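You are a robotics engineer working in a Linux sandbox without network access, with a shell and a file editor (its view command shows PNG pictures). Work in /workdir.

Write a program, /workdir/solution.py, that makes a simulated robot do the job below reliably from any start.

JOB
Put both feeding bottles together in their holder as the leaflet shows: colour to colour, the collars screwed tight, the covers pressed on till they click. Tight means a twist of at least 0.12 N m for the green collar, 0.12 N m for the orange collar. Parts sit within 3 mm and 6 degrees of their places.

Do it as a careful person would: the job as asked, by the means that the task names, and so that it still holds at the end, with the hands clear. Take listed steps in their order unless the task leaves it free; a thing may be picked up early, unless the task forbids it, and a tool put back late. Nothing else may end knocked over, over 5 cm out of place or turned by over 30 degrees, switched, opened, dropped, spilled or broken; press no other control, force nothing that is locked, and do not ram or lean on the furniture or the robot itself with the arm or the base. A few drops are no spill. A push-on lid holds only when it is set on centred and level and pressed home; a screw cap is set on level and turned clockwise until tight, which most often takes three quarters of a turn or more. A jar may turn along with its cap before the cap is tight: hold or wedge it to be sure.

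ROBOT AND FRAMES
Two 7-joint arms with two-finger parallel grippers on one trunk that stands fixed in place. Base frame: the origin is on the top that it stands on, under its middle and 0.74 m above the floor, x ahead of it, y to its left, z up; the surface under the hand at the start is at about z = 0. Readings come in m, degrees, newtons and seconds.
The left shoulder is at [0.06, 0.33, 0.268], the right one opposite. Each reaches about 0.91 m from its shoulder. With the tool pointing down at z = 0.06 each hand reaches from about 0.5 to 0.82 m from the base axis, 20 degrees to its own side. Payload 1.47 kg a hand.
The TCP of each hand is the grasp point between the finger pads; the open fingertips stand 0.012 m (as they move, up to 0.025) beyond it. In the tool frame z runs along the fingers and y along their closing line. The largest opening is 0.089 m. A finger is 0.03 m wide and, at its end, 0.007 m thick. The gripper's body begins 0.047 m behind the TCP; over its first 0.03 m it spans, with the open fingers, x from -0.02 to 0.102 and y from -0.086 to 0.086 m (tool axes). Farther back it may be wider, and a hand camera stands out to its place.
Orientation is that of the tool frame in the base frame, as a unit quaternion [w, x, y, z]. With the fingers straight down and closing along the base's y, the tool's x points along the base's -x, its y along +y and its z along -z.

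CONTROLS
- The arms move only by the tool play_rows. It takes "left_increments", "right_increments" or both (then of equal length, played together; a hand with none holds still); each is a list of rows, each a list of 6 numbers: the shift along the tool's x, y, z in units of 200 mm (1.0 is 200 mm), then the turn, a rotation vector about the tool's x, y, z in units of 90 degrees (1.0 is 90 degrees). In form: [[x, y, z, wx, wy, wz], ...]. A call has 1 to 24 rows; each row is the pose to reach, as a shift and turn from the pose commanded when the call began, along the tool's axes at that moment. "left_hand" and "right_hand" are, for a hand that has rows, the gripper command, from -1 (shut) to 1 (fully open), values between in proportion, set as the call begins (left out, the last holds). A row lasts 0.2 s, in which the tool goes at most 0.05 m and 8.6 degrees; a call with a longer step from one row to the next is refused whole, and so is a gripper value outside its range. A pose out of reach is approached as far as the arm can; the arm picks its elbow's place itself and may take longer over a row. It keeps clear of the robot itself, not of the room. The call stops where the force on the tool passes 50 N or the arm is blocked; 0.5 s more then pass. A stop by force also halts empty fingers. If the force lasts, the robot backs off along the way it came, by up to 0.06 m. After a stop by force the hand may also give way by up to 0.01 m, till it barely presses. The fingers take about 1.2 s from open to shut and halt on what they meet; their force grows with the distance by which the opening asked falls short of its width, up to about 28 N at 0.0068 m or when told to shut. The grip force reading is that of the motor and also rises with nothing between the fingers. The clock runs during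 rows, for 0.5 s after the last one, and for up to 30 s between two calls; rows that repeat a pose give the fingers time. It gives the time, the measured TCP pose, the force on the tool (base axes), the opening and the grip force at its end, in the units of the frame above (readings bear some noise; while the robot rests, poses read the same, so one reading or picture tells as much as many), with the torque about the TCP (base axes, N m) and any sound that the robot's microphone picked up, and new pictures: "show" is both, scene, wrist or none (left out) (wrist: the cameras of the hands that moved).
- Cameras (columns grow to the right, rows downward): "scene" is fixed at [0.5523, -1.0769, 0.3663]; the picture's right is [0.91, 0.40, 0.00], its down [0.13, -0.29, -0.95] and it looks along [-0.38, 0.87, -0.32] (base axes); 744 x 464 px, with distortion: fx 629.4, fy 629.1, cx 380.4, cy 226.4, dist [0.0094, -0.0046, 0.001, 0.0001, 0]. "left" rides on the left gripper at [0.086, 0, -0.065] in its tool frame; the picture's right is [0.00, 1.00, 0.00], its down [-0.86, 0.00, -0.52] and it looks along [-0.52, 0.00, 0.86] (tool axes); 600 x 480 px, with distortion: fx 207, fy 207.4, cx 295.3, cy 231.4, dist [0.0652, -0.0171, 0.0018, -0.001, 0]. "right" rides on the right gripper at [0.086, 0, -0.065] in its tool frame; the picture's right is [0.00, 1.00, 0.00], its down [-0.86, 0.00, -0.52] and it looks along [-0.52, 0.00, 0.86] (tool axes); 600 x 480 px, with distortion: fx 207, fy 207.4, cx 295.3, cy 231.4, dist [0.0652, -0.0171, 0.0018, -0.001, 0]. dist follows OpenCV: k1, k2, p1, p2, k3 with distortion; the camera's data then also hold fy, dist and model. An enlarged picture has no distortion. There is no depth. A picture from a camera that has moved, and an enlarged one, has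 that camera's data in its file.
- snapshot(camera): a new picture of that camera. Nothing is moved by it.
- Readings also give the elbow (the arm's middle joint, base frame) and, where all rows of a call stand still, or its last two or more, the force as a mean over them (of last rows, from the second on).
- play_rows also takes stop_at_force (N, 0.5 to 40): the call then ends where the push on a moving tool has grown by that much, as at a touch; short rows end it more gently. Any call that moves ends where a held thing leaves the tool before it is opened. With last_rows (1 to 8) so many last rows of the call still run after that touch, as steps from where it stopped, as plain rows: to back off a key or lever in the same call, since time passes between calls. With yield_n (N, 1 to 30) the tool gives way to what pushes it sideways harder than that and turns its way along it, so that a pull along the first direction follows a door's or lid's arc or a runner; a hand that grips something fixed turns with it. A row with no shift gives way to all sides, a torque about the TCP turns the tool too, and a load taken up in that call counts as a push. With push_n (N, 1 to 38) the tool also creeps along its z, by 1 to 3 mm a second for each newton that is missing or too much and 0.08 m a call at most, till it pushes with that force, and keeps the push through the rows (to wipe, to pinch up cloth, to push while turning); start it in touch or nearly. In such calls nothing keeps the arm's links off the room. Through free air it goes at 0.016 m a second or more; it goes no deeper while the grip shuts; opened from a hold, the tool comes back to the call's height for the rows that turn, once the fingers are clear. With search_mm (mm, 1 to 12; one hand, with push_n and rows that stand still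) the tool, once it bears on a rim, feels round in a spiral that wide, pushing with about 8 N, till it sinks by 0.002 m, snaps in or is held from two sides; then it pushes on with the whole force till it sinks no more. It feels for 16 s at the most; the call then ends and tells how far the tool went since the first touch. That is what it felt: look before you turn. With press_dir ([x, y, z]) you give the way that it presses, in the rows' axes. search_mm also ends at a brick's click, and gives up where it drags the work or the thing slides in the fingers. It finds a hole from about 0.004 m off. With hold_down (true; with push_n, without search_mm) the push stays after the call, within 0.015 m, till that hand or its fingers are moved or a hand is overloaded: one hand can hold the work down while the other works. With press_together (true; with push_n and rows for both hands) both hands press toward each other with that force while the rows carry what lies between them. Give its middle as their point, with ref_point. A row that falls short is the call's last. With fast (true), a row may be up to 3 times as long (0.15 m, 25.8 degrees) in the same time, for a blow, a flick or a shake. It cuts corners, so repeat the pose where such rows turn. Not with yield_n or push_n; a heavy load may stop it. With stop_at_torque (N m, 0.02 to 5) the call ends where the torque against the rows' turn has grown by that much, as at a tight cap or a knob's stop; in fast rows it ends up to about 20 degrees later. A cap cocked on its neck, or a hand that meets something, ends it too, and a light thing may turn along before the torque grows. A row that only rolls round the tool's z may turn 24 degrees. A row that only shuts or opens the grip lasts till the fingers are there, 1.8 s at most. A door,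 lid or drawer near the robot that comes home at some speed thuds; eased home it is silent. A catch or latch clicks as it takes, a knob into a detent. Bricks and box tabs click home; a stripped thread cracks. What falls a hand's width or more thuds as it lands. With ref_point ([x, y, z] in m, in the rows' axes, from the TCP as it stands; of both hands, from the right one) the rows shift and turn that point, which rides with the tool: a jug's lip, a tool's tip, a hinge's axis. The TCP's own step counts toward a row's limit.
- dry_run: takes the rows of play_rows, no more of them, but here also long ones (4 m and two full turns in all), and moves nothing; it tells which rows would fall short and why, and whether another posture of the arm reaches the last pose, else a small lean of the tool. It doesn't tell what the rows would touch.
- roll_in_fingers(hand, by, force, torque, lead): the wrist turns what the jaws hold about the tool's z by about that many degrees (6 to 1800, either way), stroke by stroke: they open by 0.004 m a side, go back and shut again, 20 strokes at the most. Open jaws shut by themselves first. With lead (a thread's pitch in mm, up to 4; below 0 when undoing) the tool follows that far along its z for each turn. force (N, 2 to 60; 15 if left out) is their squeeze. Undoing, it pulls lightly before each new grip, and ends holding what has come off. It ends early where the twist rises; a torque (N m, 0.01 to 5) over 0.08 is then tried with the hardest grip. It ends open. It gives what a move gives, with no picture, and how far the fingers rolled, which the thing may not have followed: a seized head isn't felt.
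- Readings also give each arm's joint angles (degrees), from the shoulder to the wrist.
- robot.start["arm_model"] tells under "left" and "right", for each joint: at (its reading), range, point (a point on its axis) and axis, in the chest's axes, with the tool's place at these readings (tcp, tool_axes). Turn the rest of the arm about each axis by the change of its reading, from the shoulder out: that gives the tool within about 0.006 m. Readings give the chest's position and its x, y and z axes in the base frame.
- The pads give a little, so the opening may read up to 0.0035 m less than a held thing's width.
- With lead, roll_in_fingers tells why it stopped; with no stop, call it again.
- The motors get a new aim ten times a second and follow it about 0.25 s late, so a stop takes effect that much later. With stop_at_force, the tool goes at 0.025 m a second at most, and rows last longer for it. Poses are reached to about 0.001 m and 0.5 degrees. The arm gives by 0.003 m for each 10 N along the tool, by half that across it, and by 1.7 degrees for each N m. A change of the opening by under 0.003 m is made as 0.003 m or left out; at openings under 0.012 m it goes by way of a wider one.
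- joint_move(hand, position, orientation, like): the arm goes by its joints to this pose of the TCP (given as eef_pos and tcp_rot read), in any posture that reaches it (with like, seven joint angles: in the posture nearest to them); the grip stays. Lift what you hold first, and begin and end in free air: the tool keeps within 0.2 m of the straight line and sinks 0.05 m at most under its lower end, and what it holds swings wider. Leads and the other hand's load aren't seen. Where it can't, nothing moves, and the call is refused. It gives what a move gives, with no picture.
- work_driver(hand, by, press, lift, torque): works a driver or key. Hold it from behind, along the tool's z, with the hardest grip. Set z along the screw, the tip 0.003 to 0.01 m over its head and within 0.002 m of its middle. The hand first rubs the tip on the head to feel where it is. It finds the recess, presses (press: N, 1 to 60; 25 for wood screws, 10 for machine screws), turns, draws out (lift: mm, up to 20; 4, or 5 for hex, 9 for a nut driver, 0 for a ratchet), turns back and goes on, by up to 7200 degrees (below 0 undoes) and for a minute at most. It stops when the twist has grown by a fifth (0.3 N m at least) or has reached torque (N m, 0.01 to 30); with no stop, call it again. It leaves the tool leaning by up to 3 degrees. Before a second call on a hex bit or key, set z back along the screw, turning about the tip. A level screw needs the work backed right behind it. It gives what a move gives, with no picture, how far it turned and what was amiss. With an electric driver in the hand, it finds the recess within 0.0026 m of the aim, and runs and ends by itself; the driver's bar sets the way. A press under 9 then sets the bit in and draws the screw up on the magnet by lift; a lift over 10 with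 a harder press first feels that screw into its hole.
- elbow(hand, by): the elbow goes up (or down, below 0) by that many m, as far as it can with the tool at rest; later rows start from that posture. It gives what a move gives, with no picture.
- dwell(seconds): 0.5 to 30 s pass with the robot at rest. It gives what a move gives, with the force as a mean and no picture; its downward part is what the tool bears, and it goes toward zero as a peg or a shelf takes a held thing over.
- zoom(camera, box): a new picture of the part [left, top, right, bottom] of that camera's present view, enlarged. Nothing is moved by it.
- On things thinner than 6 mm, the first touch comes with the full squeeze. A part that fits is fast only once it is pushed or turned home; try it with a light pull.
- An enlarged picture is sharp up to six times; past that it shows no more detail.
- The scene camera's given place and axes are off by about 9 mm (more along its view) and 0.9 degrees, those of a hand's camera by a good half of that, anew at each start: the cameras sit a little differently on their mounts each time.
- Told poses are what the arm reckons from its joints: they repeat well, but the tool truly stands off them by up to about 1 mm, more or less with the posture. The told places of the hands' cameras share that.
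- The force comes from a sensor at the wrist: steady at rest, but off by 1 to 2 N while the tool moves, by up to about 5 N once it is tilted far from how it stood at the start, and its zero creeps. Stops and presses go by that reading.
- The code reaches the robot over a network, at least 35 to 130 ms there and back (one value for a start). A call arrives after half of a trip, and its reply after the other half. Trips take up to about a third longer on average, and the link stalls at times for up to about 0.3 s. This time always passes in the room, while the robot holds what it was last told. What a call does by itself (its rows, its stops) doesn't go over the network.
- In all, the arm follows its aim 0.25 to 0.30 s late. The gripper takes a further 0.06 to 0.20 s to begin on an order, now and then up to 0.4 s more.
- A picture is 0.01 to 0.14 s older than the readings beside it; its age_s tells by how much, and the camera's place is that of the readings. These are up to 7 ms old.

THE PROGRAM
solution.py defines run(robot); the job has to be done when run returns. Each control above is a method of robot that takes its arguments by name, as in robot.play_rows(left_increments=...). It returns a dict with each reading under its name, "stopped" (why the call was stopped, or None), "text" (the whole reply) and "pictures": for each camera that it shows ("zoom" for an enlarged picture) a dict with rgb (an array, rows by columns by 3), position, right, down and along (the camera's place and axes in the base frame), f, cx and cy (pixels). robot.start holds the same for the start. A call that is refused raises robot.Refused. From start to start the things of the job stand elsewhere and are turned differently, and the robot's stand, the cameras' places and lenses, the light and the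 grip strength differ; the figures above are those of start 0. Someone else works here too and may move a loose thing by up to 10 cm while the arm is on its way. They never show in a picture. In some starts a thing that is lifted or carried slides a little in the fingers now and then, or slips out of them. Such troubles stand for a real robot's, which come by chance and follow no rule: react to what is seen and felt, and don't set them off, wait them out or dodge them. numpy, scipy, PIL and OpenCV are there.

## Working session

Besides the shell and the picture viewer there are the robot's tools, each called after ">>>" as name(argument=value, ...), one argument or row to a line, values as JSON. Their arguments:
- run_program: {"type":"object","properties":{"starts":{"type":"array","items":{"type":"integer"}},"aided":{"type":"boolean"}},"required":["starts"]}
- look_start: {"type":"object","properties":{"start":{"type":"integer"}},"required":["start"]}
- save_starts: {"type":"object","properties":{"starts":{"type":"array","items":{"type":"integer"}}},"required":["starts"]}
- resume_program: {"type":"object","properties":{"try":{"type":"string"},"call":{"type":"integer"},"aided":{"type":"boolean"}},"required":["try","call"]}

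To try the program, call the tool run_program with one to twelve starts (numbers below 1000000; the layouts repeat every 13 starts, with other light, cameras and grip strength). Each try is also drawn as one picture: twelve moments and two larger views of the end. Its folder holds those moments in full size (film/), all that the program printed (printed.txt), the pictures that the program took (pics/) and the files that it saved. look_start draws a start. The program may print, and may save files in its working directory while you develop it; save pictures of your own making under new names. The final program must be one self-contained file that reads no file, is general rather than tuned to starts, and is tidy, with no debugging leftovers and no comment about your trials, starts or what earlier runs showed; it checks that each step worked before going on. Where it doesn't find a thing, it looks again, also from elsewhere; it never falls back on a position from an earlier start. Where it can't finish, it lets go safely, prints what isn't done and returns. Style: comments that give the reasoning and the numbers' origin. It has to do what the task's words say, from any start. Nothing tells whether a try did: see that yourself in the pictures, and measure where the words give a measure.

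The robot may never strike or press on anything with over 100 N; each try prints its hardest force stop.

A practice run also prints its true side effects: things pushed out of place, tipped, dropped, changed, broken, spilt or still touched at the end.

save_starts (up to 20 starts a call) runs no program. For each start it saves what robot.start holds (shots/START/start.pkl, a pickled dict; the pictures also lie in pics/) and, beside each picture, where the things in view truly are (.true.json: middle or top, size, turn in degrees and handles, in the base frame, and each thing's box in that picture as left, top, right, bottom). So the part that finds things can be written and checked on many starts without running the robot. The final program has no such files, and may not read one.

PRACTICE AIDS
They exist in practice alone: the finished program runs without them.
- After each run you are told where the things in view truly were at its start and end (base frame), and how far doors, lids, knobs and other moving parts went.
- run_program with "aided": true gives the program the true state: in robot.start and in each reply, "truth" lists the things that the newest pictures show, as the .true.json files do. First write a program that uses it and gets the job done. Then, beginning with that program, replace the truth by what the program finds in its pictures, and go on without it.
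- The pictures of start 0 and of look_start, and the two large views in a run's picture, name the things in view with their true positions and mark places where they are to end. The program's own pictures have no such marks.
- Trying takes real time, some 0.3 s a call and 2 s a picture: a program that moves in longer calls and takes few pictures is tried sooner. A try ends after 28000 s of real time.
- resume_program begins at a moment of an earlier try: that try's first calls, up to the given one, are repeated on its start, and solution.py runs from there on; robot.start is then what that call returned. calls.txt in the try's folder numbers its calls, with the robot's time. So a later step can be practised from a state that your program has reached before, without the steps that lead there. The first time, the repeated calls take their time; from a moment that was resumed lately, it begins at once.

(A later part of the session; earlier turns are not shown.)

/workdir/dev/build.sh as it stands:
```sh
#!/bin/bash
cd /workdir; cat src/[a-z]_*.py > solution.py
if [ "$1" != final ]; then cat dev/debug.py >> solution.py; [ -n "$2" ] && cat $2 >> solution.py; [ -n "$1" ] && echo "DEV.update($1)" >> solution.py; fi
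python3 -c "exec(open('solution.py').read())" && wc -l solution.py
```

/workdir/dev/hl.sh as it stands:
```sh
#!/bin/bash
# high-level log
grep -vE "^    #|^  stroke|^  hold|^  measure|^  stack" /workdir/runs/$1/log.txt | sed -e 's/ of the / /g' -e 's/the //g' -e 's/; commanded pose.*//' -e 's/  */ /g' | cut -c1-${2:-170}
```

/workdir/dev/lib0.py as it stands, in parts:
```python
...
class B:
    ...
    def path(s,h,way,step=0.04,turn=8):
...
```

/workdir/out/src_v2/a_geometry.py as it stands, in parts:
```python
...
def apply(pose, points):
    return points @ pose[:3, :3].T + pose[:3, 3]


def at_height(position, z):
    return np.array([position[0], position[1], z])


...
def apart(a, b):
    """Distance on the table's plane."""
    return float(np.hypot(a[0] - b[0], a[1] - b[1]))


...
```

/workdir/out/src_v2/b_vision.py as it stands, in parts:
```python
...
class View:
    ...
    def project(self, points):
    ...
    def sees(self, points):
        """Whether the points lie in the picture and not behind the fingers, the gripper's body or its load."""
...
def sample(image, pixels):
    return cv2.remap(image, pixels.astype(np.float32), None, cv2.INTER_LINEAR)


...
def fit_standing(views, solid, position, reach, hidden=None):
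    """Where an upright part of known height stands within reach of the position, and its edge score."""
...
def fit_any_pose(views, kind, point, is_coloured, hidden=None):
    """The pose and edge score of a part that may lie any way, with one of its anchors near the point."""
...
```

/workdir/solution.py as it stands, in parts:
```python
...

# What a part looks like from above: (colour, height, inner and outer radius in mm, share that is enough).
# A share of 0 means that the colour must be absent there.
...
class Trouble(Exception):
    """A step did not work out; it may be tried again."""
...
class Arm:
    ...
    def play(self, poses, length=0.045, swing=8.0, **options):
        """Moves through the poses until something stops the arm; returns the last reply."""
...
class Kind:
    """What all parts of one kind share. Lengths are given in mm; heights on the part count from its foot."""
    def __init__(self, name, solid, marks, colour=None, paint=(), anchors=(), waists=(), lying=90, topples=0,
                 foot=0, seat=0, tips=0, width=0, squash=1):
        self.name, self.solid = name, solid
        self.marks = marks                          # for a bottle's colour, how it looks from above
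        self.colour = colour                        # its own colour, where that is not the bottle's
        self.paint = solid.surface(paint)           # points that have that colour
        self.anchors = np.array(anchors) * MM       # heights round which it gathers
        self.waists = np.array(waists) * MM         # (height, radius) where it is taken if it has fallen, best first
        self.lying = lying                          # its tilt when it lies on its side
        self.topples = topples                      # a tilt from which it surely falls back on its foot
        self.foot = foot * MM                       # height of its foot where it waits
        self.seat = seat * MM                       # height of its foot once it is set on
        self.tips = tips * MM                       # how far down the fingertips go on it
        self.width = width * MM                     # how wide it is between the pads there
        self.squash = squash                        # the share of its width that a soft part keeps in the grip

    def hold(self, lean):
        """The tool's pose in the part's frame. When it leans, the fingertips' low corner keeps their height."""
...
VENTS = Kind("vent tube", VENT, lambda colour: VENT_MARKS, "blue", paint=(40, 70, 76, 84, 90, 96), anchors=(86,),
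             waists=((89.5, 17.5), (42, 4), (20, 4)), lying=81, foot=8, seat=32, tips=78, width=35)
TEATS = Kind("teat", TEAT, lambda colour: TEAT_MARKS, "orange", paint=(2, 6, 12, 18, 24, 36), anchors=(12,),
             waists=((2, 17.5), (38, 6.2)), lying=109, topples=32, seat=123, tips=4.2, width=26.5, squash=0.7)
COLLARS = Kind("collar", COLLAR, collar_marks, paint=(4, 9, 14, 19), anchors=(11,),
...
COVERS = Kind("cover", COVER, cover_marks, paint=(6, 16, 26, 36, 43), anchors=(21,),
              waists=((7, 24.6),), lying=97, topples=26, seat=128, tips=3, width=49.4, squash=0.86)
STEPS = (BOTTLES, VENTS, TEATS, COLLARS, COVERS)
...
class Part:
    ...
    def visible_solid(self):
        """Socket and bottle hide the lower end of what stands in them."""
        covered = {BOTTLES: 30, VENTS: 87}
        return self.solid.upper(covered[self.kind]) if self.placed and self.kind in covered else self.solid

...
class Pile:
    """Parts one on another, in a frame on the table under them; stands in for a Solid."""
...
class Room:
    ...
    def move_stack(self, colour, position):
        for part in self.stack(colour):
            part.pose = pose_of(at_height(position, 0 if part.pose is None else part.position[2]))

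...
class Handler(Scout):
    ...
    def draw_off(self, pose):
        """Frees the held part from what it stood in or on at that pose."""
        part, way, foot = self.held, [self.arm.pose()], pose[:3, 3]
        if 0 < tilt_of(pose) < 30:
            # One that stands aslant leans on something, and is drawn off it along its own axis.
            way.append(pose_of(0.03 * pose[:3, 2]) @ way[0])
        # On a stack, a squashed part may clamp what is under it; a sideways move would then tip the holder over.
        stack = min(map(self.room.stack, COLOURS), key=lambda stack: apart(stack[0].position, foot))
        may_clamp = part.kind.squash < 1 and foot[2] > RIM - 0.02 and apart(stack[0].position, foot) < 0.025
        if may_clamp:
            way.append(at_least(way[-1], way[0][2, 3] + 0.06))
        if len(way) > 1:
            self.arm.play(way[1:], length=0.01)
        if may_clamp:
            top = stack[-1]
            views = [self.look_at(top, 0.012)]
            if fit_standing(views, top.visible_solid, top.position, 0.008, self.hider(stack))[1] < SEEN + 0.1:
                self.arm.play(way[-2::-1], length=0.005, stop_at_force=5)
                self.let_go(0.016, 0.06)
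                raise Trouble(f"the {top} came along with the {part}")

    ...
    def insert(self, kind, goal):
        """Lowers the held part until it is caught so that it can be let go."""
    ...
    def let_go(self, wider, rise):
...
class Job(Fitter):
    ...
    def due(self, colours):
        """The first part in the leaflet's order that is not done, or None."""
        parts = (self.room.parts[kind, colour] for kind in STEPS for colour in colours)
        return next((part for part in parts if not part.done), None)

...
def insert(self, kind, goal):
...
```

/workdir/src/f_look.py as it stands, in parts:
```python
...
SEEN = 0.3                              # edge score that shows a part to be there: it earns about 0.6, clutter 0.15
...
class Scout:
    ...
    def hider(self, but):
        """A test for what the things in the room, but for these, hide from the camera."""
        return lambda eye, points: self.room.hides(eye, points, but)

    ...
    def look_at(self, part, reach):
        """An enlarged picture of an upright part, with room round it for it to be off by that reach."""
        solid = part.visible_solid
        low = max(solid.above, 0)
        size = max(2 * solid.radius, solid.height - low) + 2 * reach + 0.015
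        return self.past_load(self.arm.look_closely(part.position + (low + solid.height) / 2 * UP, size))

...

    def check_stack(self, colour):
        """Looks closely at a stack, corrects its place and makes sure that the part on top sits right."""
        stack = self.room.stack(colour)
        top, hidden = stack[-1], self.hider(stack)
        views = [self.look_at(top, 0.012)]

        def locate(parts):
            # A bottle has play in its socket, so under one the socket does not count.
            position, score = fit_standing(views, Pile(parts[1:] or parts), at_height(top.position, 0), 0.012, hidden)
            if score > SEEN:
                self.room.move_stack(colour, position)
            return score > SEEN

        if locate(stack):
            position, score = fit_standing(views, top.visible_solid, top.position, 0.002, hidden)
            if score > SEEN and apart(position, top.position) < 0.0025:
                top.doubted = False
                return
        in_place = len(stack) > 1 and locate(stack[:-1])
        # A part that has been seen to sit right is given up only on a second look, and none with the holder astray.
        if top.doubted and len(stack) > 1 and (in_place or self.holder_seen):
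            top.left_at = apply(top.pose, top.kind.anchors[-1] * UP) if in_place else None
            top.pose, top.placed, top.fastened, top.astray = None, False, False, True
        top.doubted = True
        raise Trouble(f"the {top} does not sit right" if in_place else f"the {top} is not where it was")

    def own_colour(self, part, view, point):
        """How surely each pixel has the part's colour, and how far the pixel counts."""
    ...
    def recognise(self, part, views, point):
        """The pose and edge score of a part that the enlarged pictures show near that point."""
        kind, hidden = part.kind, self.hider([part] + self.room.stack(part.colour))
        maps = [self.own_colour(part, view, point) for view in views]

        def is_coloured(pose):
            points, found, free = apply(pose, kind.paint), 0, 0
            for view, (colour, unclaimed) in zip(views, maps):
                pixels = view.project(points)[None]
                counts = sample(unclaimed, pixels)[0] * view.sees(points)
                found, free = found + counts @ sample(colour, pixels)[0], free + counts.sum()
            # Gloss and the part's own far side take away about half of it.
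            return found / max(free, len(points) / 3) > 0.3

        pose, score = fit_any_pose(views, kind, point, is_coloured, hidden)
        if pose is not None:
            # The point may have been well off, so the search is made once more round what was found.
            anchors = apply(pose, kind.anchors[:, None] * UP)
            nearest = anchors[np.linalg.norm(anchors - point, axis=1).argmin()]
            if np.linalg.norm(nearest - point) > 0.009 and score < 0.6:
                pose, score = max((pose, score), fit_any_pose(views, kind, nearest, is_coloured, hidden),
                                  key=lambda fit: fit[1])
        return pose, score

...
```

```bash
cd /workdir; cp -r src out/src_054; python3 - <<'E'
import sys; sys.path.insert(0,'dev'); from ed import *
sub('e','''                 foot=0, seat=0, tips=0, width=0, squash=1):''','''                 foot=0, seat=0, tips=0, width=0, squash=1, earns=0.55):''')
sub('e','''        self.squash = squash                        # the share of its width that a soft part keeps in the grip
''','''        self.squash = squash                        # the share of its width that a soft part keeps in the grip
        self.earns = earns                          # its edge score in a close picture, when it is on its seat
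''')
sub('e','''lying=81, foot=8, seat=32, tips=78, width=35)''','''lying=81, foot=8, seat=32, tips=78, width=35, earns=0.66)''')
sub('e','''             waists=((2, 17.5), (38, 6.2)), lying=109, topples=32, seat=123, tips=4.2, width=26.5, squash=0.7)''',
'''             waists=((2, 17.5), (38, 6.2)), lying=109, topples=32, seat=123, tips=4.2, width=26.5, squash=0.7,
             earns=0.68)''')
sub('e','''seat=128, tips=3, width=49.4, squash=0.86)''','''seat=128, tips=3, width=49.4, squash=0.86, earns=0.52)''')
old=open('src/f_look.py').read()
a=old.index('    def check_stack(self, colour):'); b=old.index('        # A part that has been seen to sit right is given up')
sub('f',old[a:b],'''    def locate(self, parts, view):
        """Corrects a stack's place by these parts, from its socket up. Returns whether the picture shows them."""
        colour, foot = parts[0].colour, at_height(parts[-1].position, 0)
        # A bottle has play in its socket, so under one the socket does not count.
        position, score = fit_standing([view], Pile(parts[1:] or parts), foot, 0.012, self.hider(self.room.stack(colour)))
        if score > SEEN:
            self.room.move_stack(colour, position)
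        return score > SEEN

    def sits_right(self, stack, view):
        """Whether the close picture shows the stack with its top part centred and level on its seat."""
        top, kind = stack[-1], stack[-1].kind
        if not self.locate(stack, view):
            return False
        position, score = fit_standing([view], top.visible_solid, top.position, 0.002, self.hider(stack))
        # The rim under a vent tube or a teat has edges much like theirs, so their colour must be there as well.
        if kind in (VENTS, TEATS):
            paint = position + kind.paint[kind.paint[:, 2] > top.visible_solid.above]
            if not is_coloured(paint, [view], [self.own_colour(top, view, position)]):
                return False
        # A part that sits askew keeps some of its edges in place, but earns under two thirds of its due.
        return score > 0.7 * kind.earns and apart(position, top.position) < 0.0025

    def check_stack(self, colour):
        """Looks closely at a stack, corrects its place and makes sure that the part on top sits right."""
        stack = self.room.stack(colour)
        top, view = stack[-1], self.look_at(stack[-1], 0.012)
        if self.sits_right(stack, view):
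            top.doubted = False
            return
        in_place = len(stack) > 1 and self.locate(stack[:-1], view)
''')
old=open('src/f_look.py').read()
a=old.index('        def is_coloured(pose):'); b=old.index('        pose, score = fit_any_pose(views, kind, point')
sub('f',old[a:b],'''        def colour_fits(pose):
            return is_coloured(apply(pose, kind.paint), views, maps)

''')
sub('f','fit_any_pose(views, kind, point, is_coloured, hidden)','fit_any_pose(views, kind, point, colour_fits, hidden)')
sub('f','fit_any_pose(views, kind, nearest, is_coloured, hidden)','fit_any_pose(views, kind, nearest, colour_fits, hidden)')
s=open('src/b_vision.py').read().replace('is_coloured','colour_fits'); open('src/b_vision.py','w').write(s)
sub('c','''# What a part looks like from above: (colour''','''def is_coloured(points, views, maps):
    """Whether points on a part have its colour. maps: for each view that colour's map, and how far a pixel counts."""
    found, free = 0, 0
    for view, (colour, unclaimed) in zip(views, maps):
        pixels = view.project(points)[None]
        counts = sample(unclaimed, pixels)[0] * view.sees(points)
        found, free = found + counts @ sample(colour, pixels)[0], free + counts.sum()
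    # Gloss and the part's own far side take away about half of it.
    return found / max(free, len(points) / 3) > 0.3


# What a part looks like from above: (colour''')
sub('g','''        if may_clamp:
            top = stack[-1]
            views = [self.look_at(top, 0.012)]
            if fit_standing(views, top.visible_solid, top.position, 0.008, self.hider(stack))[1] < SEEN + 0.1:
                self.arm.play(way[-2::-1], length=0.005, stop_at_force=5)
                self.let_go(0.016, 0.06)
                raise Trouble(f"the {top} came along with the {part}")
''','''        if may_clamp and not self.sits_right(stack, self.look_at(stack[-1], 0.012)):
            self.arm.play(way[-2::-1], length=0.005, stop_at_force=5)
            self.let_go(0.016, 0.06)
            raise Trouble(f"the {stack[-1]} came along with the {part}")
''')
E
dev/build.sh final; awk 'length>120' solution.py; grep -n "above" src/a_geometry.py; cat dev/show.py | head -40
```

```text
2005 solution.py
        position, score = fit_standing([view], Pile(parts[1:] or parts), foot, 0.012, self.hider(self.room.stack(colour)))
92:    def __init__(self, profile, rings=(), above=-1.0):
96:        self.above = above * MM
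107:    def upper(self, above):
108:        """The same part where only what lies above that height (mm) is in sight."""
109:        return Solid(self.profile / MM, self.rings / MM, above)
142:        keep = ~inside[:, steps > 0].any(1) & ~(outline & inside.any(1)) & (points[:, 2] > self.above)
163:SOCKET = Solid([(32.6, 0), (32.6, 34.2)], rings=[(32.6, 34.2), (28.8, 34.2)], above=30)
import sys,glob,pickle,numpy as np,cv2
sys.path.insert(0,'/workdir/dev')
from draw import *; from pics import load; from mont import mont
S=load_src()
def files(run): return sorted([f for f in glob.glob(f'/workdir/runs/{run}/pics/*.png') if not f.split('/')[-1].startswith('000')],key=lambda f:int(f.split('/')[-1].split('_')[0]))
def view(run,e): return S.View(load(files(run)[e['n']-1]),e['error'],e['opening'])
def log(run): return pickle.load(open(f'/workdir/runs/{run}/log.pkl','rb'))
def part(e):
    p=S.Part([k for k in (S.SOCKETS,*S.STEPS) if k.name==e['kind']][0],e['colour']); p.placed=e.get('placed',False); return p
def drawn(run,n):
    es=[e for e in log(run) if e.get('n')==n]
    if not es: return cv2.imread(files(run)[n-1])
    e=es[-1]; return overlay(S,view(run,e),part(e).visible_solid,S.pose_of(e['q']) if e['what']=='measure' else e['fit'])
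if __name__=='__main__':
    cols,scale=int(sys.argv[1]),float(sys.argv[2]); ims=[];L=[]
    for a in sys.argv[3:]:
        if 'start' in a: run=a
        else: ims.append(drawn(run,int(a))); L.append(run[9:]+':'+a)
    mont(ims,cols,'/workdir/out/m1.png',scale,L)
```

```bash
cd /workdir; python3 - <<'E'
import sys; sys.path.insert(0,'dev'); from ed import *
sub('f','''        colour, foot = parts[0].colour, at_height(parts[-1].position, 0)
        # A bottle has play in its socket, so under one the socket does not count.
        position, score = fit_standing([view], Pile(parts[1:] or parts), foot, 0.012, self.hider(self.room.stack(colour)))
''','''        colour = parts[0].colour
        foot, hidden = at_height(parts[-1].position, 0), self.hider(self.room.stack(colour))
        # A bottle has play in its socket, so under one the socket does not count.
        position, score = fit_standing([view], Pile(parts[1:] or parts), foot, 0.012, hidden)
''')
E
dev/build.sh final; awk 'length>120' solution.py; grep -h DRAW runs/054*/log.txt | cut -c1-150; ls runs | grep ^054
dev/build.sh "troubles=12, clock=900, what=('askew', 'off')" dev/x6.py
```

```text
2006 solution.py
  DRAW pic45 score=0.66 [('green feedin', 0.008, 0), ('vent tube', 0.032, 0), ('teat', 0.182, 0)]
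  DRAW pic79 score=0.51 [('green feedin', 0.008, 0), ('vent tube', 0.032, 0), ('teat', 0.123, 0), ('green collar', 0.11, 0), ('green teat c', 0.185, 6
  DRAW pic99 score=0.73 [('orange feedi', 0.008, 0), ('vent tube', 0.032, 0), ('orange colla', 0.11, 0), ('orange teat ', 0.187, 0)]
  DRAW pic51 score=0.67 [('orange feedi', 0.008, 0), ('vent tube', 0.032, 0), ('teat', 0.183, 0)]
  DRAW pic80 score=0.69 [('green feedin', 0.008, 0), ('vent tube', 0.032, 0), ('green collar', 0.11, 0), ('green teat c', 0.188, 0)]
  DRAW pic94 score=0.59 [('orange feedi', 0.008, 0), ('vent tube', 0.032, 0), ('teat', 0.123, 0), ('orange colla', 0.11, 0), ('orange teat ', 0.185, 7
  DRAW pic56 score=0.68 [('green feedin', 0.008, 0), ('vent tube', 0.032, 0), ('teat', 0.183, 0)]
  DRAW pic79 score=0.45 [('orange feedi', 0.008, 0), ('vent tube', 0.032, 0), ('orange colla', 0.098, 44)]
  DRAW pic45 score=0.71 [('green feedin', 0.008, 0), ('vent tube', 0.032, 0), ('teat', 0.183, 0)]
  DRAW pic79 score=0.49 [('green feedin', 0.008, 0), ('vent tube', 0.032, 0), ('teat', 0.123, 0), ('green collar', 0.11, 0), ('green teat c', 0.185, 7
  DRAW pic99 score=0.73 [('orange feedi', 0.008, 0), ('vent tube', 0.032, 0), ('orange colla', 0.11, 0), ('orange teat ', 0.187, 0)]
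  DRAW pic45 score=0.67 [('green feedin', 0.008, 0), ('vent tube', 0.032, 0), ('teat', 0.184, 0)]
  DRAW pic64 score=0.66 [('orange feedi', 0.008, 0), ('vent tube', 0.032, 0), ('teat', 0.179, 27)]
  DRAW pic106 score=0.65 [('orange feedi', 0.008, 0), ('vent tube', 0.032, 0), ('teat', 0.123, 0), ('orange colla', 0.11, 0), ('orange teat ', 0.187, 
  DRAW pic45 score=0.66 [('green feedin', 0.008, 0), ('vent tube', 0.032, 0), ('teat', 0.183, 0)]
  DRAW pic75 score=0.31 [('orange feedi', 0.008, 0), ('vent tube', 0.032, 0), ('teat', 0.123, 0), ('orange colla', 0.142, 19)]
  DRAW pic105 score=0.60 [('orange feedi', 0.008, 0), ('vent tube', 0.032, 0), ('teat', 0.123, 0), ('orange colla', 0.11, 0), ('orange teat ', 0.187, 
  DRAW pic45 score=0.68 [('green feedin', 0.008, 0), ('vent tube', 0.032, 0), ('teat', 0.183, 0)]
  DRAW pic64 score=0.68 [('orange feedi', 0.008, 0), ('vent tube', 0.032, 0), ('teat', 0.181, 22)]
  DRAW pic106 score=0.67 [('orange feedi', 0.008, 0), ('vent tube', 0.032, 0), ('teat', 0.123, 0), ('orange colla', 0.11, 0), ('orange teat ', 0.188, 
  DRAW pic45 score=0.65 [('green feedin', 0.008, 0), ('vent tube', 0.032, 0), ('teat', 0.183, 0)]
  DRAW pic88 score=0.60 [('green feedin', 0.008, 0), ('vent tube', 0.032, 0), ('teat', 0.123, 0), ('green collar', 0.11, 0), ('green teat c', 0.188, 0
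054_start101
054_start106
054_start110
054_start111
054_start113
054_start114
054_start116
054_start117
2206 solution.py
```

>>> run_program(
  starts=[101,106,110,111,113,114,116,117],
  aided=true,
)

```text
start 101: the program ran to its end; ended at 558 s after 448 calls; force stops 0; side effects: none; picture: runs/055_start101/film.png
truly, at the start (base frame, m): bottle holder middle [0.249, -0.301, 0.017], turned -52.0 degrees; green feeding bottle middle [0.181, -0.104, 0.056], turned -45.0 degrees; vent tube middle [0.338, -0.211, 0.059], turned -28.0 degrees; teat middle [0.083, -0.21, 0.021], turned -39.0 degrees; orange feeding bottle middle [0.488, -0.379, 0.056], turned -25.0 degrees; vent tube middle [0.4, -0.244, 0.059], turned -28.0 degrees; teat middle [0.345, -0.409, 0.021], turned -55.0 degrees; green collar middle [0.006, -0.175, 0.011], turned 30.0 degrees; green teat cover middle [0.176, 0.0, 0.023], turned 49.0 degrees; orange collar middle [0.331, -0.594, 0.011], turned 56.0 degrees; orange teat cover middle [0.38, -0.481, 0.023], turned 35.0 degrees; feeding bottle leaflet middle [0.481, -0.085, 0.133], turned -48.0 degrees; drying stand middle [0.369, -0.228, 0.022], turned -28.0 degrees
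truly, at the end (base frame, m): bottle holder middle [0.25, -0.301, 0.017], turned -52.0 degrees; green feeding bottle middle [0.217, -0.257, 0.064], turned -60.0 degrees; vent tube middle [0.218, -0.256, 0.083], turned -32.0 degrees; orange feeding bottle middle [0.285, -0.344, 0.064], turned -45.0 degrees; vent tube middle [0.284, -0.344, 0.083], turned -64.0 degrees; teat middle [0.284, -0.344, 0.144], turned -108.0 degrees; green collar middle [0.217, -0.257, 0.121], turned 104.0 degrees; green teat cover middle [0.217, -0.257, 0.149], turned 6.0 degrees; orange collar middle [0.285, -0.344, 0.121], turned -130.0 degrees; orange teat cover middle [0.285, -0.344, 0.149], turned 18.0 degrees; tea set leaflet middle [0.257, 0.54, 0.133], turned 135.0 degrees; drying stand middle [0.369, -0.228, 0.022], turned -28.0 degrees
Both bottles are put together.
calls 448 pics 115 cpu 52s 472MB twists [0.3, 0.14, 0.3] troubles: ['camera could not be calibrated', 'teat orange bottle does not sit right']

start 106: the program ran to its end; ended at 514 s after 410 calls; force stops 0; side effects: none; picture: runs/055_start106/film.png
truly, at the start (base frame, m): bottle holder middle [0.258, -0.348, 0.017], turned -66.0 degrees; green feeding bottle middle [0.164, -0.096, 0.056], turned -63.0 degrees; vent tube middle [0.35, -0.165, 0.059], turned -71.0 degrees; teat middle [0.058, -0.212, 0.021], turned -17.0 degrees; orange feeding bottle middle [0.451, -0.284, 0.056], turned -60.0 degrees; vent tube middle [0.372, -0.231, 0.059], turned -71.0 degrees; teat middle [0.388, -0.451, 0.021], turned -78.0 degrees; green collar middle [-0.048, -0.206, 0.011], turned 54.0 degrees; green teat cover middle [0.209, 0.01, 0.023], turned 16.0 degrees; orange collar middle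 [0.4, -0.542, 0.011], turned 17.0 degrees; orange teat cover middle [0.522, -0.476, 0.023], turned 74.0 degrees; feeding bottle leaflet middle [0.461, -0.027, 0.133], turned -46.0 degrees; drying stand middle [0.361, -0.198, 0.022], turned -71.0 degrees
truly, at the end (base frame, m): bottle holder middle [0.26, -0.349, 0.017], turned -67.0 degrees; green feeding bottle middle [0.239, -0.298, 0.064], turned -108.0 degrees; vent tube middle [0.239, -0.298, 0.083], turned -48.0 degrees; orange feeding bottle middle [0.283, -0.399, 0.064], turned -106.0 degrees; vent tube middle [0.283, -0.398, 0.083], turned -124.0 degrees; teat middle [0.282, -0.398, 0.144], turned -84.0 degrees; green collar middle [0.239, -0.298, 0.121], turned 125.0 degrees; green teat cover middle [0.239, -0.298, 0.149], turned -57.0 degrees; orange collar middle [0.283, -0.399, 0.121], turned -170.0 degrees; orange teat cover middle [0.283, -0.399, 0.149], turned 68.0 degrees; tea set leaflet middle [0.257, 0.54, 0.133], turned 135.0 degrees
Both bottles are put together.
calls 410 pics 108 cpu 48s 368MB twists [0.3, 0.3] troubles: ['teat green bottle does not sit right', 'teat green bottle is not where it was let go']

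start 110: the program ran to its end; ended at 746 s after 575 calls; force stops 0; side effects: none; picture: runs/055_start110/film.png
truly, at the start (base frame, m): bottle holder middle [0.15, -0.243, 0.017], turned -52.0 degrees; green feeding bottle middle [0.135, -0.046, 0.056], turned -56.0 degrees; vent tube middle [0.189, -0.123, 0.059], turned -50.0 degrees; teat middle [0.006, -0.138, 0.021], turned -61.0 degrees; orange feeding bottle middle [0.359, -0.226, 0.056], turned -78.0 degrees; vent tube middle [0.234, -0.177, 0.059], turned -50.0 degrees; teat middle [0.184, -0.427, 0.021], turned -70.0 degrees; green teat cover middle [0.109, 0.041, 0.023], turned 21.0 degrees; orange collar middle [0.373, -0.471, 0.011], turned 81.0 degrees; orange teat cover middle [0.413, -0.387, 0.023], turned 41.0 degrees; feeding bottle leaflet middle [0.384, 0.027, 0.133], turned -36.0 degrees; drying stand middle [0.211, -0.15, 0.022], turned -50.0 degrees
truly, at the end (base frame, m): bottle holder middle [0.153, -0.249, 0.017], turned -54.0 degrees; green feeding bottle middle [0.121, -0.203, 0.064], turned -50.0 degrees; vent tube middle [0.121, -0.203, 0.083], turned -100.0 degrees; orange feeding bottle middle [0.186, -0.293, 0.064], turned -100.0 degrees; vent tube middle [0.186, -0.293, 0.083], turned -100.0 degrees; green collar middle [0.121, -0.203, 0.121], turned 115.0 degrees; green teat cover middle [0.121, -0.203, 0.149], turned 78.0 degrees; orange collar middle [0.186, -0.293, 0.121], turned -67.0 degrees; orange teat cover middle [0.186, -0.293, 0.149], turned 61.0 degrees
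Both bottles are put together.
calls 575 pics 134 cpu 115s 367MB twists [0.3, 0.3] troubles: ['teat orange bottle is not where it was', 'green cover is not where it was', 'orange cover does not sit right', 'orange cover is not where it was let go']

start 111: the program ran to its end; ended at 802 s after 602 calls; force stops 0; side effects: none; picture: runs/055_start111/film.png
truly, at the start (base frame, m): bottle holder middle [0.217, -0.294, 0.017], turned -34.0 degrees; green feeding bottle middle [0.19, -0.08, 0.056], turned -60.0 degrees; vent tube middle [0.324, -0.225, 0.059], turned -32.0 degrees; teat middle [0.11, -0.152, 0.021], turned -20.0 degrees; orange feeding bottle middle [0.399, -0.371, 0.056], turned -65.0 degrees; vent tube middle [0.384, -0.262, 0.059], turned -32.0 degrees; teat middle [0.37, -0.442, 0.021], turned -56.0 degrees; green collar middle [0.034, -0.118, 0.011], turned 45.0 degrees; green teat cover middle [0.127, -0.009, 0.023], turned 21.0 degrees; orange collar middle [0.337, -0.563, 0.011], turned 63.0 degrees; orange teat cover middle [0.489, -0.555, 0.023], turned 18.0 degrees; feeding bottle leaflet middle [0.537, -0.149, 0.133], turned -56.0 degrees; drying stand middle [0.354, -0.244, 0.022], turned -32.0 degrees
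truly, at the end (base frame, m): bottle holder middle [0.219, -0.294, 0.017], turned -34.0 degrees; green feeding bottle middle [0.173, -0.262, 0.064], turned -64.0 degrees; vent tube middle [0.173, -0.263, 0.083], turned -28.0 degrees; orange feeding bottle middle [0.265, -0.325, 0.064], turned -70.0 degrees; vent tube middle [0.265, -0.325, 0.083], turned -55.0 degrees; teat middle [0.264, -0.324, 0.144], turned 144.0 degrees; green collar middle [0.173, -0.262, 0.121], turned 152.0 degrees; green teat cover middle [0.173, -0.262, 0.149], turned -27.0 degrees; orange collar middle [0.265, -0.325, 0.121], turned -101.0 degrees; orange teat cover middle [0.265, -0.325, 0.149], turned 61.0 degrees; tea set leaflet middle [0.257, 0.54, 0.133], turned 135.0 degrees; drying stand middle [0.353, -0.244, 0.022], turned -32.0 degrees
Both bottles are put together.
calls 602 pics 145 cpu 105s 368MB twists [0.12, 0.3, 0.14, 0.3] troubles: ['teat orange bottle does not sit right', 'teat orange bottle is not where it was let go', 'teat orange bottle does not sit right', 'teat orange bottle is not where it was let go', 'orange cover does not sit right']

start 113: the program ran to its end; ended at 874 s after 516 calls; force stops 0; side effects: wj bottle green is still touched; picture: runs/055_start113/film.png
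truly, at the start (base frame, m): bottle holder middle [0.221, -0.303, 0.017], turned -44.0 degrees; green feeding bottle middle [0.131, -0.085, 0.056], turned -52.0 degrees; vent tube middle [0.251, -0.194, 0.059], turned -45.0 degrees; teat middle [0.105, -0.198, 0.021], turned -56.0 degrees; orange feeding bottle middle [0.388, -0.354, 0.056], turned -68.0 degrees; vent tube middle [0.301, -0.244, 0.059], turned -45.0 degrees; teat middle [0.184, -0.399, 0.021], turned -12.0 degrees; green collar middle [-0.088, -0.279, 0.011], turned 44.0 degrees; green teat cover middle [0.019, -0.157, 0.023], turned 47.0 degrees; orange collar middle [0.334, -0.607, 0.011], turned 37.0 degrees; orange teat cover middle [0.312, -0.452, 0.023], turned 76.0 degrees; feeding bottle leaflet middle [0.408, -0.127, 0.133], turned -47.0 degrees; drying stand middle [0.276, -0.219, 0.022], turned -45.0 degrees
truly, at the end (base frame, m): bottle holder middle [0.47, -0.525, 0.017], turned -5.0 degrees; green feeding bottle middle [0.183, -0.265, 0.153], turned -122.0 degrees; vent tube middle [0.251, -0.194, 0.059], turned -45.0 degrees; teat middle [0.105, -0.198, 0.021], turned -56.0 degrees; orange feeding bottle middle [0.459, -0.376, 0.026], turned -109.0 degrees; vent tube middle [0.301, -0.244, 0.059], turned -45.0 degrees; teat middle [0.184, -0.399, 0.021], turned -12.0 degrees; green collar middle [-0.088, -0.279, 0.011], turned 44.0 degrees; green teat cover middle [0.019, -0.157, 0.023], turned 47.0 degrees; orange collar middle [0.334, -0.607, 0.011], turned 37.0 degrees; orange teat cover middle [0.292, -0.411, 0.023], turned 103.0 degrees; drying stand middle [0.276, -0.219, 0.022], turned -45.0 degrees; feeding bottle leaflet middle [0.408, -0.127, 0.133], turned -47.0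 degrees; tea set leaflet middle [0.186, 0.54, 0.133], turned 135.0 degrees
EXC Stop('troubles')
calls 516 pics 145 cpu 320s 366MB twists [] troubles: ['part slipped out fingers', 'green bottle is not where it was let go', 'socket green bottle is not where it was', 'green bottle is not where it was let go', 'socket green bottle is not where it was', 'green bottle is not where it was let go', 'socket green bottle is not where it was', 'green bottle is not where it was let go']

start 114: the program ran to its end; ended at 692 s after 536 calls; force stops 0; side effects: none; picture: runs/055_start114/film.png
truly, at the start (base frame, m): bottle holder middle [0.249, -0.301, 0.017], turned -52.0 degrees; green feeding bottle middle [0.181, -0.104, 0.056], turned -45.0 degrees; vent tube middle [0.338, -0.211, 0.059], turned -28.0 degrees; teat middle [0.083, -0.21, 0.021], turned -39.0 degrees; orange feeding bottle middle [0.488, -0.379, 0.056], turned -25.0 degrees; vent tube middle [0.4, -0.244, 0.059], turned -28.0 degrees; teat middle [0.345, -0.409, 0.021], turned -55.0 degrees; green collar middle [0.006, -0.175, 0.011], turned 30.0 degrees; green teat cover middle [0.176, 0.0, 0.023], turned 49.0 degrees; orange collar middle [0.331, -0.594, 0.011], turned 56.0 degrees; orange teat cover middle [0.38, -0.481, 0.023], turned 35.0 degrees; feeding bottle leaflet middle [0.481, -0.085, 0.133], turned -48.0 degrees; drying stand middle [0.369, -0.228, 0.022], turned -28.0 degrees
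truly, at the end (base frame, m): bottle holder middle [0.25, -0.301, 0.017], turned -52.0 degrees; green feeding bottle middle [0.217, -0.257, 0.064], turned -57.0 degrees; vent tube middle [0.216, -0.257, 0.083], turned -25.0 degrees; orange feeding bottle middle [0.285, -0.344, 0.064], turned -36.0 degrees; vent tube middle [0.285, -0.345, 0.083], turned -60.0 degrees; teat middle [0.285, -0.345, 0.144], turned -43.0 degrees; green collar middle [0.217, -0.257, 0.121], turned 136.0 degrees; green teat cover middle [0.217, -0.257, 0.149], turned 11.0 degrees; orange collar middle [0.285, -0.344, 0.121], turned -96.0 degrees; orange teat cover middle [0.285, -0.344, 0.149], turned 54.0 degrees; tea set leaflet middle [0.257, 0.54, 0.133], turned 135.0 degrees; drying stand middle [0.369, -0.227, 0.022], turned -28.0 degrees
Both bottles are put together.
calls 536 pics 133 cpu 82s 367MB twists [0.3, 0.3] troubles: ['teat green bottle is not where it was', 'teat orange bottle does not sit right', 'green cover does not sit right']

start 116: the program ran to its end; ended at 641 s after 438 calls; force stops 0; side effects: none; picture: runs/055_start116/film.png
truly, at the start (base frame, m): bottle holder middle [0.322, -0.421, 0.017], turned -74.0 degrees; green feeding bottle middle [0.336, -0.163, 0.056], turned -49.0 degrees; vent tube middle [0.463, -0.276, 0.059], turned -70.0 degrees; teat middle [0.359, -0.248, 0.021], turned -46.0 degrees; orange feeding bottle middle [0.506, -0.481, 0.056], turned -17.0 degrees; vent tube middle [0.487, -0.342, 0.059], turned -70.0 degrees; teat middle [0.427, -0.536, 0.021], turned -82.0 degrees; green teat cover middle [0.17, -0.254, 0.023], turned 16.0 degrees; orange collar middle [0.463, -0.623, 0.011], turned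 53.0 degrees; orange teat cover middle [0.576, -0.548, 0.023], turned 60.0 degrees; feeding bottle leaflet middle [0.593, -0.161, 0.133], turned -39.0 degrees; drying stand middle [0.475, -0.309, 0.022], turned -70.0 degrees
truly, at the end (base frame, m): bottle holder middle [0.318, -0.423, 0.017], turned -77.0 degrees; green feeding bottle middle [0.306, -0.369, 0.064], turned -109.0 degrees; vent tube middle [0.306, -0.37, 0.083], turned -64.0 degrees; teat middle [0.305, -0.37, 0.144], turned -94.0 degrees; orange feeding bottle middle [0.332, -0.476, 0.064], turned -43.0 degrees; vent tube middle [0.331, -0.476, 0.083], turned -110.0 degrees; teat middle [0.331, -0.476, 0.144], turned -88.0 degrees; green collar middle [0.306, -0.369, 0.121], turned 89.0 degrees; green teat cover middle [0.306, -0.369, 0.149], turned -23.0 degrees; orange collar middle [0.332, -0.476, 0.121], turned -136.0 degrees; orange teat cover middle [0.332, -0.476, 0.149], turned 56.0 degrees; tea set leaflet middle [0.328, 0.469, 0.133], turned 135.0 degrees; drying stand middle [0.474, -0.309, 0.022], turned -70.0 degrees
Both bottles are put together.
calls 438 pics 115 cpu 63s 368MB twists [0.14, 0.3, 0.3] troubles: ['teat orange bottle does not sit right', 'orange cover does not sit right']

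start 117: the program ran to its end; ended at 663 s after 495 calls; force stops 0; side effects: none; picture: runs/055_start117/film.png
truly, at the start (base frame, m): bottle holder middle [0.266, -0.317, 0.017], turned -27.0 degrees; green feeding bottle middle [0.233, -0.082, 0.056], turned -72.0 degrees; vent tube middle [0.302, -0.166, 0.059], turned -39.0 degrees; teat middle [0.156, -0.161, 0.021], turned -49.0 degrees; orange feeding bottle middle [0.495, -0.337, 0.056], turned -49.0 degrees; vent tube middle [0.356, -0.21, 0.059], turned -39.0 degrees; teat middle [0.44, -0.376, 0.021], turned -68.0 degrees; green teat cover middle [0.087, -0.198, 0.023], turned 70.0 degrees; orange collar middle [0.32, -0.584, 0.011], turned 56.0 degrees; orange teat cover middle [0.473, -0.543, 0.023], turned 48.0 degrees; feeding bottle leaflet middle [0.416, -0.012, 0.133], turned -38.0 degrees; drying stand middle [0.329, -0.188, 0.022], turned -39.0 degrees
truly, at the end (base frame, m): bottle holder middle [0.268, -0.317, 0.017], turned -28.0 degrees; green feeding bottle middle [0.22, -0.291, 0.064], turned -101.0 degrees; vent tube middle [0.219, -0.291, 0.083], turned -47.0 degrees; orange feeding bottle middle [0.317, -0.343, 0.064], turned -70.0 degrees; vent tube middle [0.317, -0.343, 0.083], turned -81.0 degrees; teat middle [0.317, -0.342, 0.144], turned -81.0 degrees; green collar middle [0.22, -0.291, 0.121], turned 111.0 degrees; green teat cover middle [0.22, -0.291, 0.149], turned 148.0 degrees; orange collar middle [0.317, -0.343, 0.121], turned -101.0 degrees; orange teat cover middle [0.317, -0.343, 0.149], turned 72.0 degrees; tea set leaflet middle [0.257, 0.54, 0.133], turned 135.0 degrees
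Both bottles are put together.
calls 495 pics 129 cpu 80s 367MB twists [0.15, 0.3, 0.3] troubles: ['teat green bottle is not where it was', 'green cover is not where it was']
```

```bash
cd /workdir; dev/hl.sh 055_start113 220 | head -70; grep -n "DROP" -B22 -A16 runs/055_start113/log.txt | cut -c1-230 | head -90
```

```text
look_round #1
 found ['socg [177, -257]', 'soco [259, -334]', 'botg [122, -81]', 'boto [391, -344]', 'veng [247, -186]', 'veno [295, -241]', 'teag [96, -199]', 'teao [187, -392]', 'colg [-100, -281]', 'colo [332, -601]', 'covg [9, -15
 found ['socg [181, -265]', 'soco [261, -342]', 'botg [130, -85]', 'boto [388, -354]', 'veng [250, -194]', 'veno [300, -244]', 'teag [103, -198]', 'teao [184, -399]', 'colg [-90, -279]', 'colo [334, -607]', 'covg [17, -1
 camera [ 6.7 -1. 3.2] [-0.03, 0.12, 0.22]
pick_standing green bottle #83
put green bottle #90
 TROUBLE part slipped out fingers
look_round #93
 found ['socg [181, -265]', 'soco [261, -342]', 'boto [388, -354]', 'veng [250, -194]', 'veno [300, -244]', 'teag [103, -198]', 'teao [184, -399]', 'colg [-90, -279]', 'colo [334, -607]', 'covg [17, -157]', 'covo [312, -
search_for green bottle #105
 inspect green bottle pics[20, 21] at [ 196. -280. 30.] -> mid [ 176.2 -260. 72.7] tilt 12 to 128 s=0.44 26s true [ 177. -259. 73.] tilt 10
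pick_fallen green bottle #112
set_down green bottle #117
 inspect: nothing at [ 430.4 -526.9 114.5] [22, 23] [([0.373, -0.423, 0.025], 91), ([0.46, -0.373, 0.025], 91)]
 TROUBLE green bottle is not where it was let go
look_round #130
 found ['socg [181, -265]', 'soco [261, -342]', 'veng [250, -194]', 'veno [300, -244]', 'teag [103, -198]', 'teao [184, -399]', 'colg [-90, -279]', 'colo [334, -607]', 'covg [17, -157]', 'covo [293, -410]'] missing ['gre
search_for green bottle #142
 inspect green bottle pics[29, 30] at [ 340. -452. 10.] -> mid [ 372.2 -423.9 25.6] tilt 91 to -167 s=0.62 6s true [ 373. -423. 25.] tilt 91
pick_fallen green bottle #149
set_down green bottle #153
 inspect green bottle pics[31, 32] at [ 302. -506. 79.4] -> mid [ 304. -506.8 56.3] tilt 0 to 175 s=0.67 16s true [ 305. -506. 56.] tilt 0
pick_standing green bottle #170
put green bottle #177
 TROUBLE socket green bottle is not where it was
look_round #181
 found ['socg [181, -265]', 'soco [261, -342]', 'veng [250, -194]', 'veno [300, -244]', 'teag [103, -198]', 'colg [-90, -279]', 'colo [334, -607]', 'covg [17, -157]', 'covo [293, -410]'] missing ['green bottle', 'orange 
set_down green bottle #193
look_round #198
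 found ['socg [181, -265]', 'soco [261, -342]', 'boto [361, -309]', 'veng [250, -194]', 'veno [300, -244]', 'teag [103, -198]', 'teao [184, -399]', 'colg [-90, -279]', 'colo [334, -607]', 'covg [17, -157]', 'covo [293, -
 inspect: no views [ 359. -309.6 81.7]
 TROUBLE green bottle is not where it was let go
look_round #211
 found ['socg [181, -265]', 'soco [261, -342]', 'boto [361, -309]', 'veng [250, -194]', 'veno [300, -244]', 'teag [103, -198]', 'teao [184, -399]', 'colg [-90, -279]', 'colo [334, -607]', 'covg [17, -157]', 'covo [293, -
search_for green bottle #223
 inspect green bottle pics[52] at [ 344. -280. 20.] -> mid [ 360.3 -309.9 56.7] tilt 0 to -140 s=0.65 5s true [ 361. -310. 56.] tilt 0
pick_standing green bottle #231
put green bottle #239
 TROUBLE socket green bottle is not where it was
look_round #243
 found ['socg [181, -265]', 'soco [261, -342]', 'veng [250, -194]', 'veno [300, -244]', 'teag [103, -198]', 'colg [-90, -279]', 'colo [334, -607]', 'covg [17, -157]', 'covo [293, -410]'] missing ['green bottle', 'orange 
set_down green bottle #256
look_round #261
 found ['socg [181, -265]', 'soco [261, -342]', 'boto [386, -401]', 'veng [250, -194]', 'veno [300, -244]', 'teag [103, -198]', 'teao [184, -399]', 'colg [-90, -279]', 'colo [334, -607]', 'covg [17, -157]', 'covo [293, -
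 inspect: no views [ 392.6 -401. 85.2]
 TROUBLE green bottle is not where it was let go
look_round #274
 found ['socg [181, -265]', 'soco [261, -342]', 'boto [386, -401]', 'veng [250, -194]', 'veno [300, -244]', 'teag [103, -198]', 'teao [184, -399]', 'colg [-90, -279]', 'colo [334, -607]', 'covg [17, -157]', 'covo [293, -
search_for green bottle #286
 inspect: no views [ 372. -380. 10.]
 inspect: nothing at [ 181.1 -264.7 86. ] [72, 73] [([0.386, -0.401, 0.056], 0), ([0.46, -0.373, 0.025], 91)]
 inspect green bottle pics[74, 75] at [ 412. -416. 50.] -> mid [ 386. -400.9 56.2] tilt 0 to -144 s=0.59 34s true [ 386. -401. 56.] tilt 0
pick_standing green bottle #303
put green bottle #310
 TROUBLE socket green bottle is not where it was
look_round #314
 found ['socg [181, -265]', 'soco [261, -342]', 'veng [250, -194]', 'veno [300, -244]', 'teag [103, -198]', 'colg [-90, -279]', 'colo [334, -607]', 'covg [17, -157]', 'covo [293, -410]'] missing ['green bottle', 'orange 
set_down green bottle #326
look_round #331
 found ['socg [181, -265]', 'soco [261, -342]', 'boto [358, -309]', 'veng [250, -194]', 'veno [300, -244]', 'teag [103, -198]', 'teao [185, -399]', 'colg [-90, -279]', 'colo [334, -607]', 'covg [17, -157]', 'covo [293, -
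 inspect: no views [ 358.9 -309.4 80.4]
 TROUBLE green bottle is not where it was let go
look_round #344
 found ['socg [181, -265]', 'soco [261, -342]', 'boto [358, -309]', 'veng [250, -194]', 'veno [300, -244]', 'teag [103, -198]', 'teao [185, -399]', 'colg [-90, -279]', 'colo [334, -607]', 'covg [17, -157]', 'covo [293, -
search_for green bottle #356
 inspect: no views [ 352. -328. 10.]
 inspect: nothing at [ 181.1 -264.7 86. ] [95, 96] [([0.358, -0.309, 0.056], 0), ([0.459, -0.376, 0.026], 90)]
 inspect: no views [ 340. -292. 10.]
 inspect green bottle pics[97, 98] at [ 384. -344. 30.] -> mid [ 358.4 -310.2 57.2] tilt 0 to -75 s=0.37 31s true [ 358. -309. 56.] tilt 0
pick_standing green bottle #373
55-    #68 dry: : row 10, 11, 12, 13, 14, 15 (row 10: the arm would meet the robot's body; short by 0.022 m and 146.0 degrees; another p
56-    #69 dry: : row 10, 11, 12, 13, 14, 15 (row 10: the arm would meet the robot's body; short by 0.02 m and 135.0 degrees; another po
57-    #70 dry: : row 9, 10, 11, 12, 13, 14, 15 (row 9: the arm would meet the robot's body; short by 0.021 m and 133.0 degrees; another
58-    #71 dry: : row 9, 10, 11, 12, 13, 14, 15 (row 9: the arm would meet the robot's body; short by 0.019 m and 124.0 degrees; another
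59-    #72 dry: : row 11, 12, 13, 14, 15 (row 11: the arm would meet the robot's body; short by 0.022 m and 154.0 degrees; another postu
60-    #73 dry: : row 12, 13, 14, 15 (row 12: the arm would meet the robot's body; short by 0.021 m and 153.0 degrees; another posture o
61-    #74 dry: : row 11, 12, 13, 14, 15 (row 11: the arm would meet the robot's body; short by 0.02 m and 141.0 degrees; another postur
62-    #75 dry: : row 10, 11, 12, 13, 14, 15, 16 (row 10: the arm would meet the robot's body; short by 0.022 m and 147.0 degrees; anoth
63-    #76 dry: : row 10, 11, 12, 13, 14, 15, 16 (row 10: the arm would meet the robot's body; short by 0.02 m and 135.0 degrees; anothe
64-    #77 dry: : row 9, 10, 11, 12, 13, 14, 15, 16 (row 9: the arm would meet the robot's body; short by 0.021 m and 134.0 degrees; ano
65-    #78 dry: : row 9, 10, 11, 12, 13, 14, 15, 16 (row 9: the arm would meet the robot's body; short by 0.019 m and 125.0 degrees; no 
66-    #79 dry: : row 11, 12, 13, 14, 15 (row 11: the arm would meet the robot's body; short by 0.022 m and 154.0 degrees; another postu
67-    #81 dry: : row 10, 11, 12, 13, 14, 15 (row 10: the arm would meet the robot's body; short by 0.012 m and 136.0 degrees; another p
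68-    #82 dry: : row 11, 12, 13, 14, 15 (row 11: the arm would meet the robot's body; short by 0.01 m and 143.0 degrees; another postur
69-pick_standing green bottle #83
70-    #84 t=57.6 [15, 0.62] p=[130.5 -84.9 170.9] tw=-59 ln=32.1 F=[1.6, -1.3, 0.3] T=-0.14 w=72.1 g=0.1 e=560  
71-  measure green bottle pic12 moved=[ 1.3 -0.3] score=0.73 err=[ 0.6 -0.3  0. ] tilt=0
72-    #86 t=58.8 [2] p=[135.1 -84.6 148.7] tw=-59 ln=32.2 F=[1.2, -1.3, 0.3] T=-0.13 w=72.1 g=0.0 e=562  
73-    #87 t=62.2 [14, 6] p=[133.7 -84.7  82.6] tw=-59 ln=31.9 F=[1.4, -1.0, 0.5] T=-0.11 w=72.1 g=0.0 e=565  
74-  measure green bottle pic13 moved=[-0.5 -0.1] score=0.58 err=[ 0.  -0.4  0. ] tilt=0
75-    #89 t=64.2 [1, -1.0] p=[133.8 -84.6  82.8] tw=-59 ln=31.9 F=[1.4, -0.8, 0.6] T=-0.09 w=51.6 g=27.6 e=565  
76-put green bottle #90
77:    #92 t=69.0 DROP at p=[ 180.8 -262.1  182.4] w=28.4 heard=thud
78-  TROUBLE the part slipped out of the fingers
79-    #93 t=71.1 [] p=[ 180.8 -262.1  182.3] tw=59 ln=32.1 F=[0.5, 1.5, 0.4] T=-0.05 w=0.0 g=17.1 e=506  
80-look_round  #93
81-    #94 t=72.7 [5] p=[ 180.5 -261.9  340.3] tw=59 ln=31.8 F=[-0.2, 1.2, 0.7] T=0.0 w=0.0 g=16.8 e=503  
82-    #95 t=74.8 [] p=[ 386.7 -482.5  360.1] tw=-0 ln=0.1 F=[-0.1, 0.4, 0.2] T=0.0 w=0.0 g=17.1 e=559  
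83-    #96 t=76.2 [3, 1.0] p=[ 392.2 -562.4  299.9] tw=0 ln=0.3 F=[-0.3, 0.0, -0.1] T=0.0 w=88.8 g=0.2 e=565  
84-    #98 t=79.5 [13, 1.0] p=[ 276.1 -113.6  297.3] tw=-0 ln=0.3 F=[0.0, 0.1, -0.2] T=0.0 w=88.8 g=0.1 e=527  
85-    #100 t=81.0 [4, 1.0] p=[102.9 -88.9 239.9] tw=-0 ln=0.1 F=[0.0, 0.2, -0.1] T=0.0 w=88.8 g=0.1 e=465  
86-    #102 t=82.5 [4, 1.0] p=[ -52.3 -135.6  220.1] tw=-0 ln=0.3 F=[-0.2, 0.3, -0.1] T=0.0 w=88.8 g=0.1 e=403  
87-    #104 t=86.1 [15, 1.0] p=[ 384.4 -300.1  299.3] tw=-0 ln=0.3 F=[-0.3, 0.3, 0.1] T=-0.01 w=88.8 g=0.0 e=547  
88-  found ['socg [181, -265]', 'soco [261, -342]', 'boto [388, -354]', 'veng [250, -194]', 'veno [300, -244]', 'teag [103, -198]', 'teao [184, -399]', 'colg [-90, -279]', 'colo [334, -607]', 'covg [17, -157]', 'covo [312, -452]']
89-search_for green bottle #105
90-    #107 t=91.6 [7, 1.0] p=[ 247.5 -260.4  199.8] tw=70 ln=0.4 F=[0.0, 0.0, -0.1] T=-0.01 w=88.8 g=0.0 e=459  
91-    #110 t=94.5 [11, 1.0] p=[ 248.  -260.5  200.5] tw=-70 ln=0.5 F=[-0.6, -0.2, -0.4] T=-0.01 w=88.8 g=0.1 e=416  
92-  inspect green bottle pics[20, 21] at [ 196. -280.   30.] -> mid [ 176.2 -260.    72.7] tilt 12 to 128 s=0.44 26s true [ 177. -259.   73.] tilt 10
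93-pick_fallen green bottle #112
```

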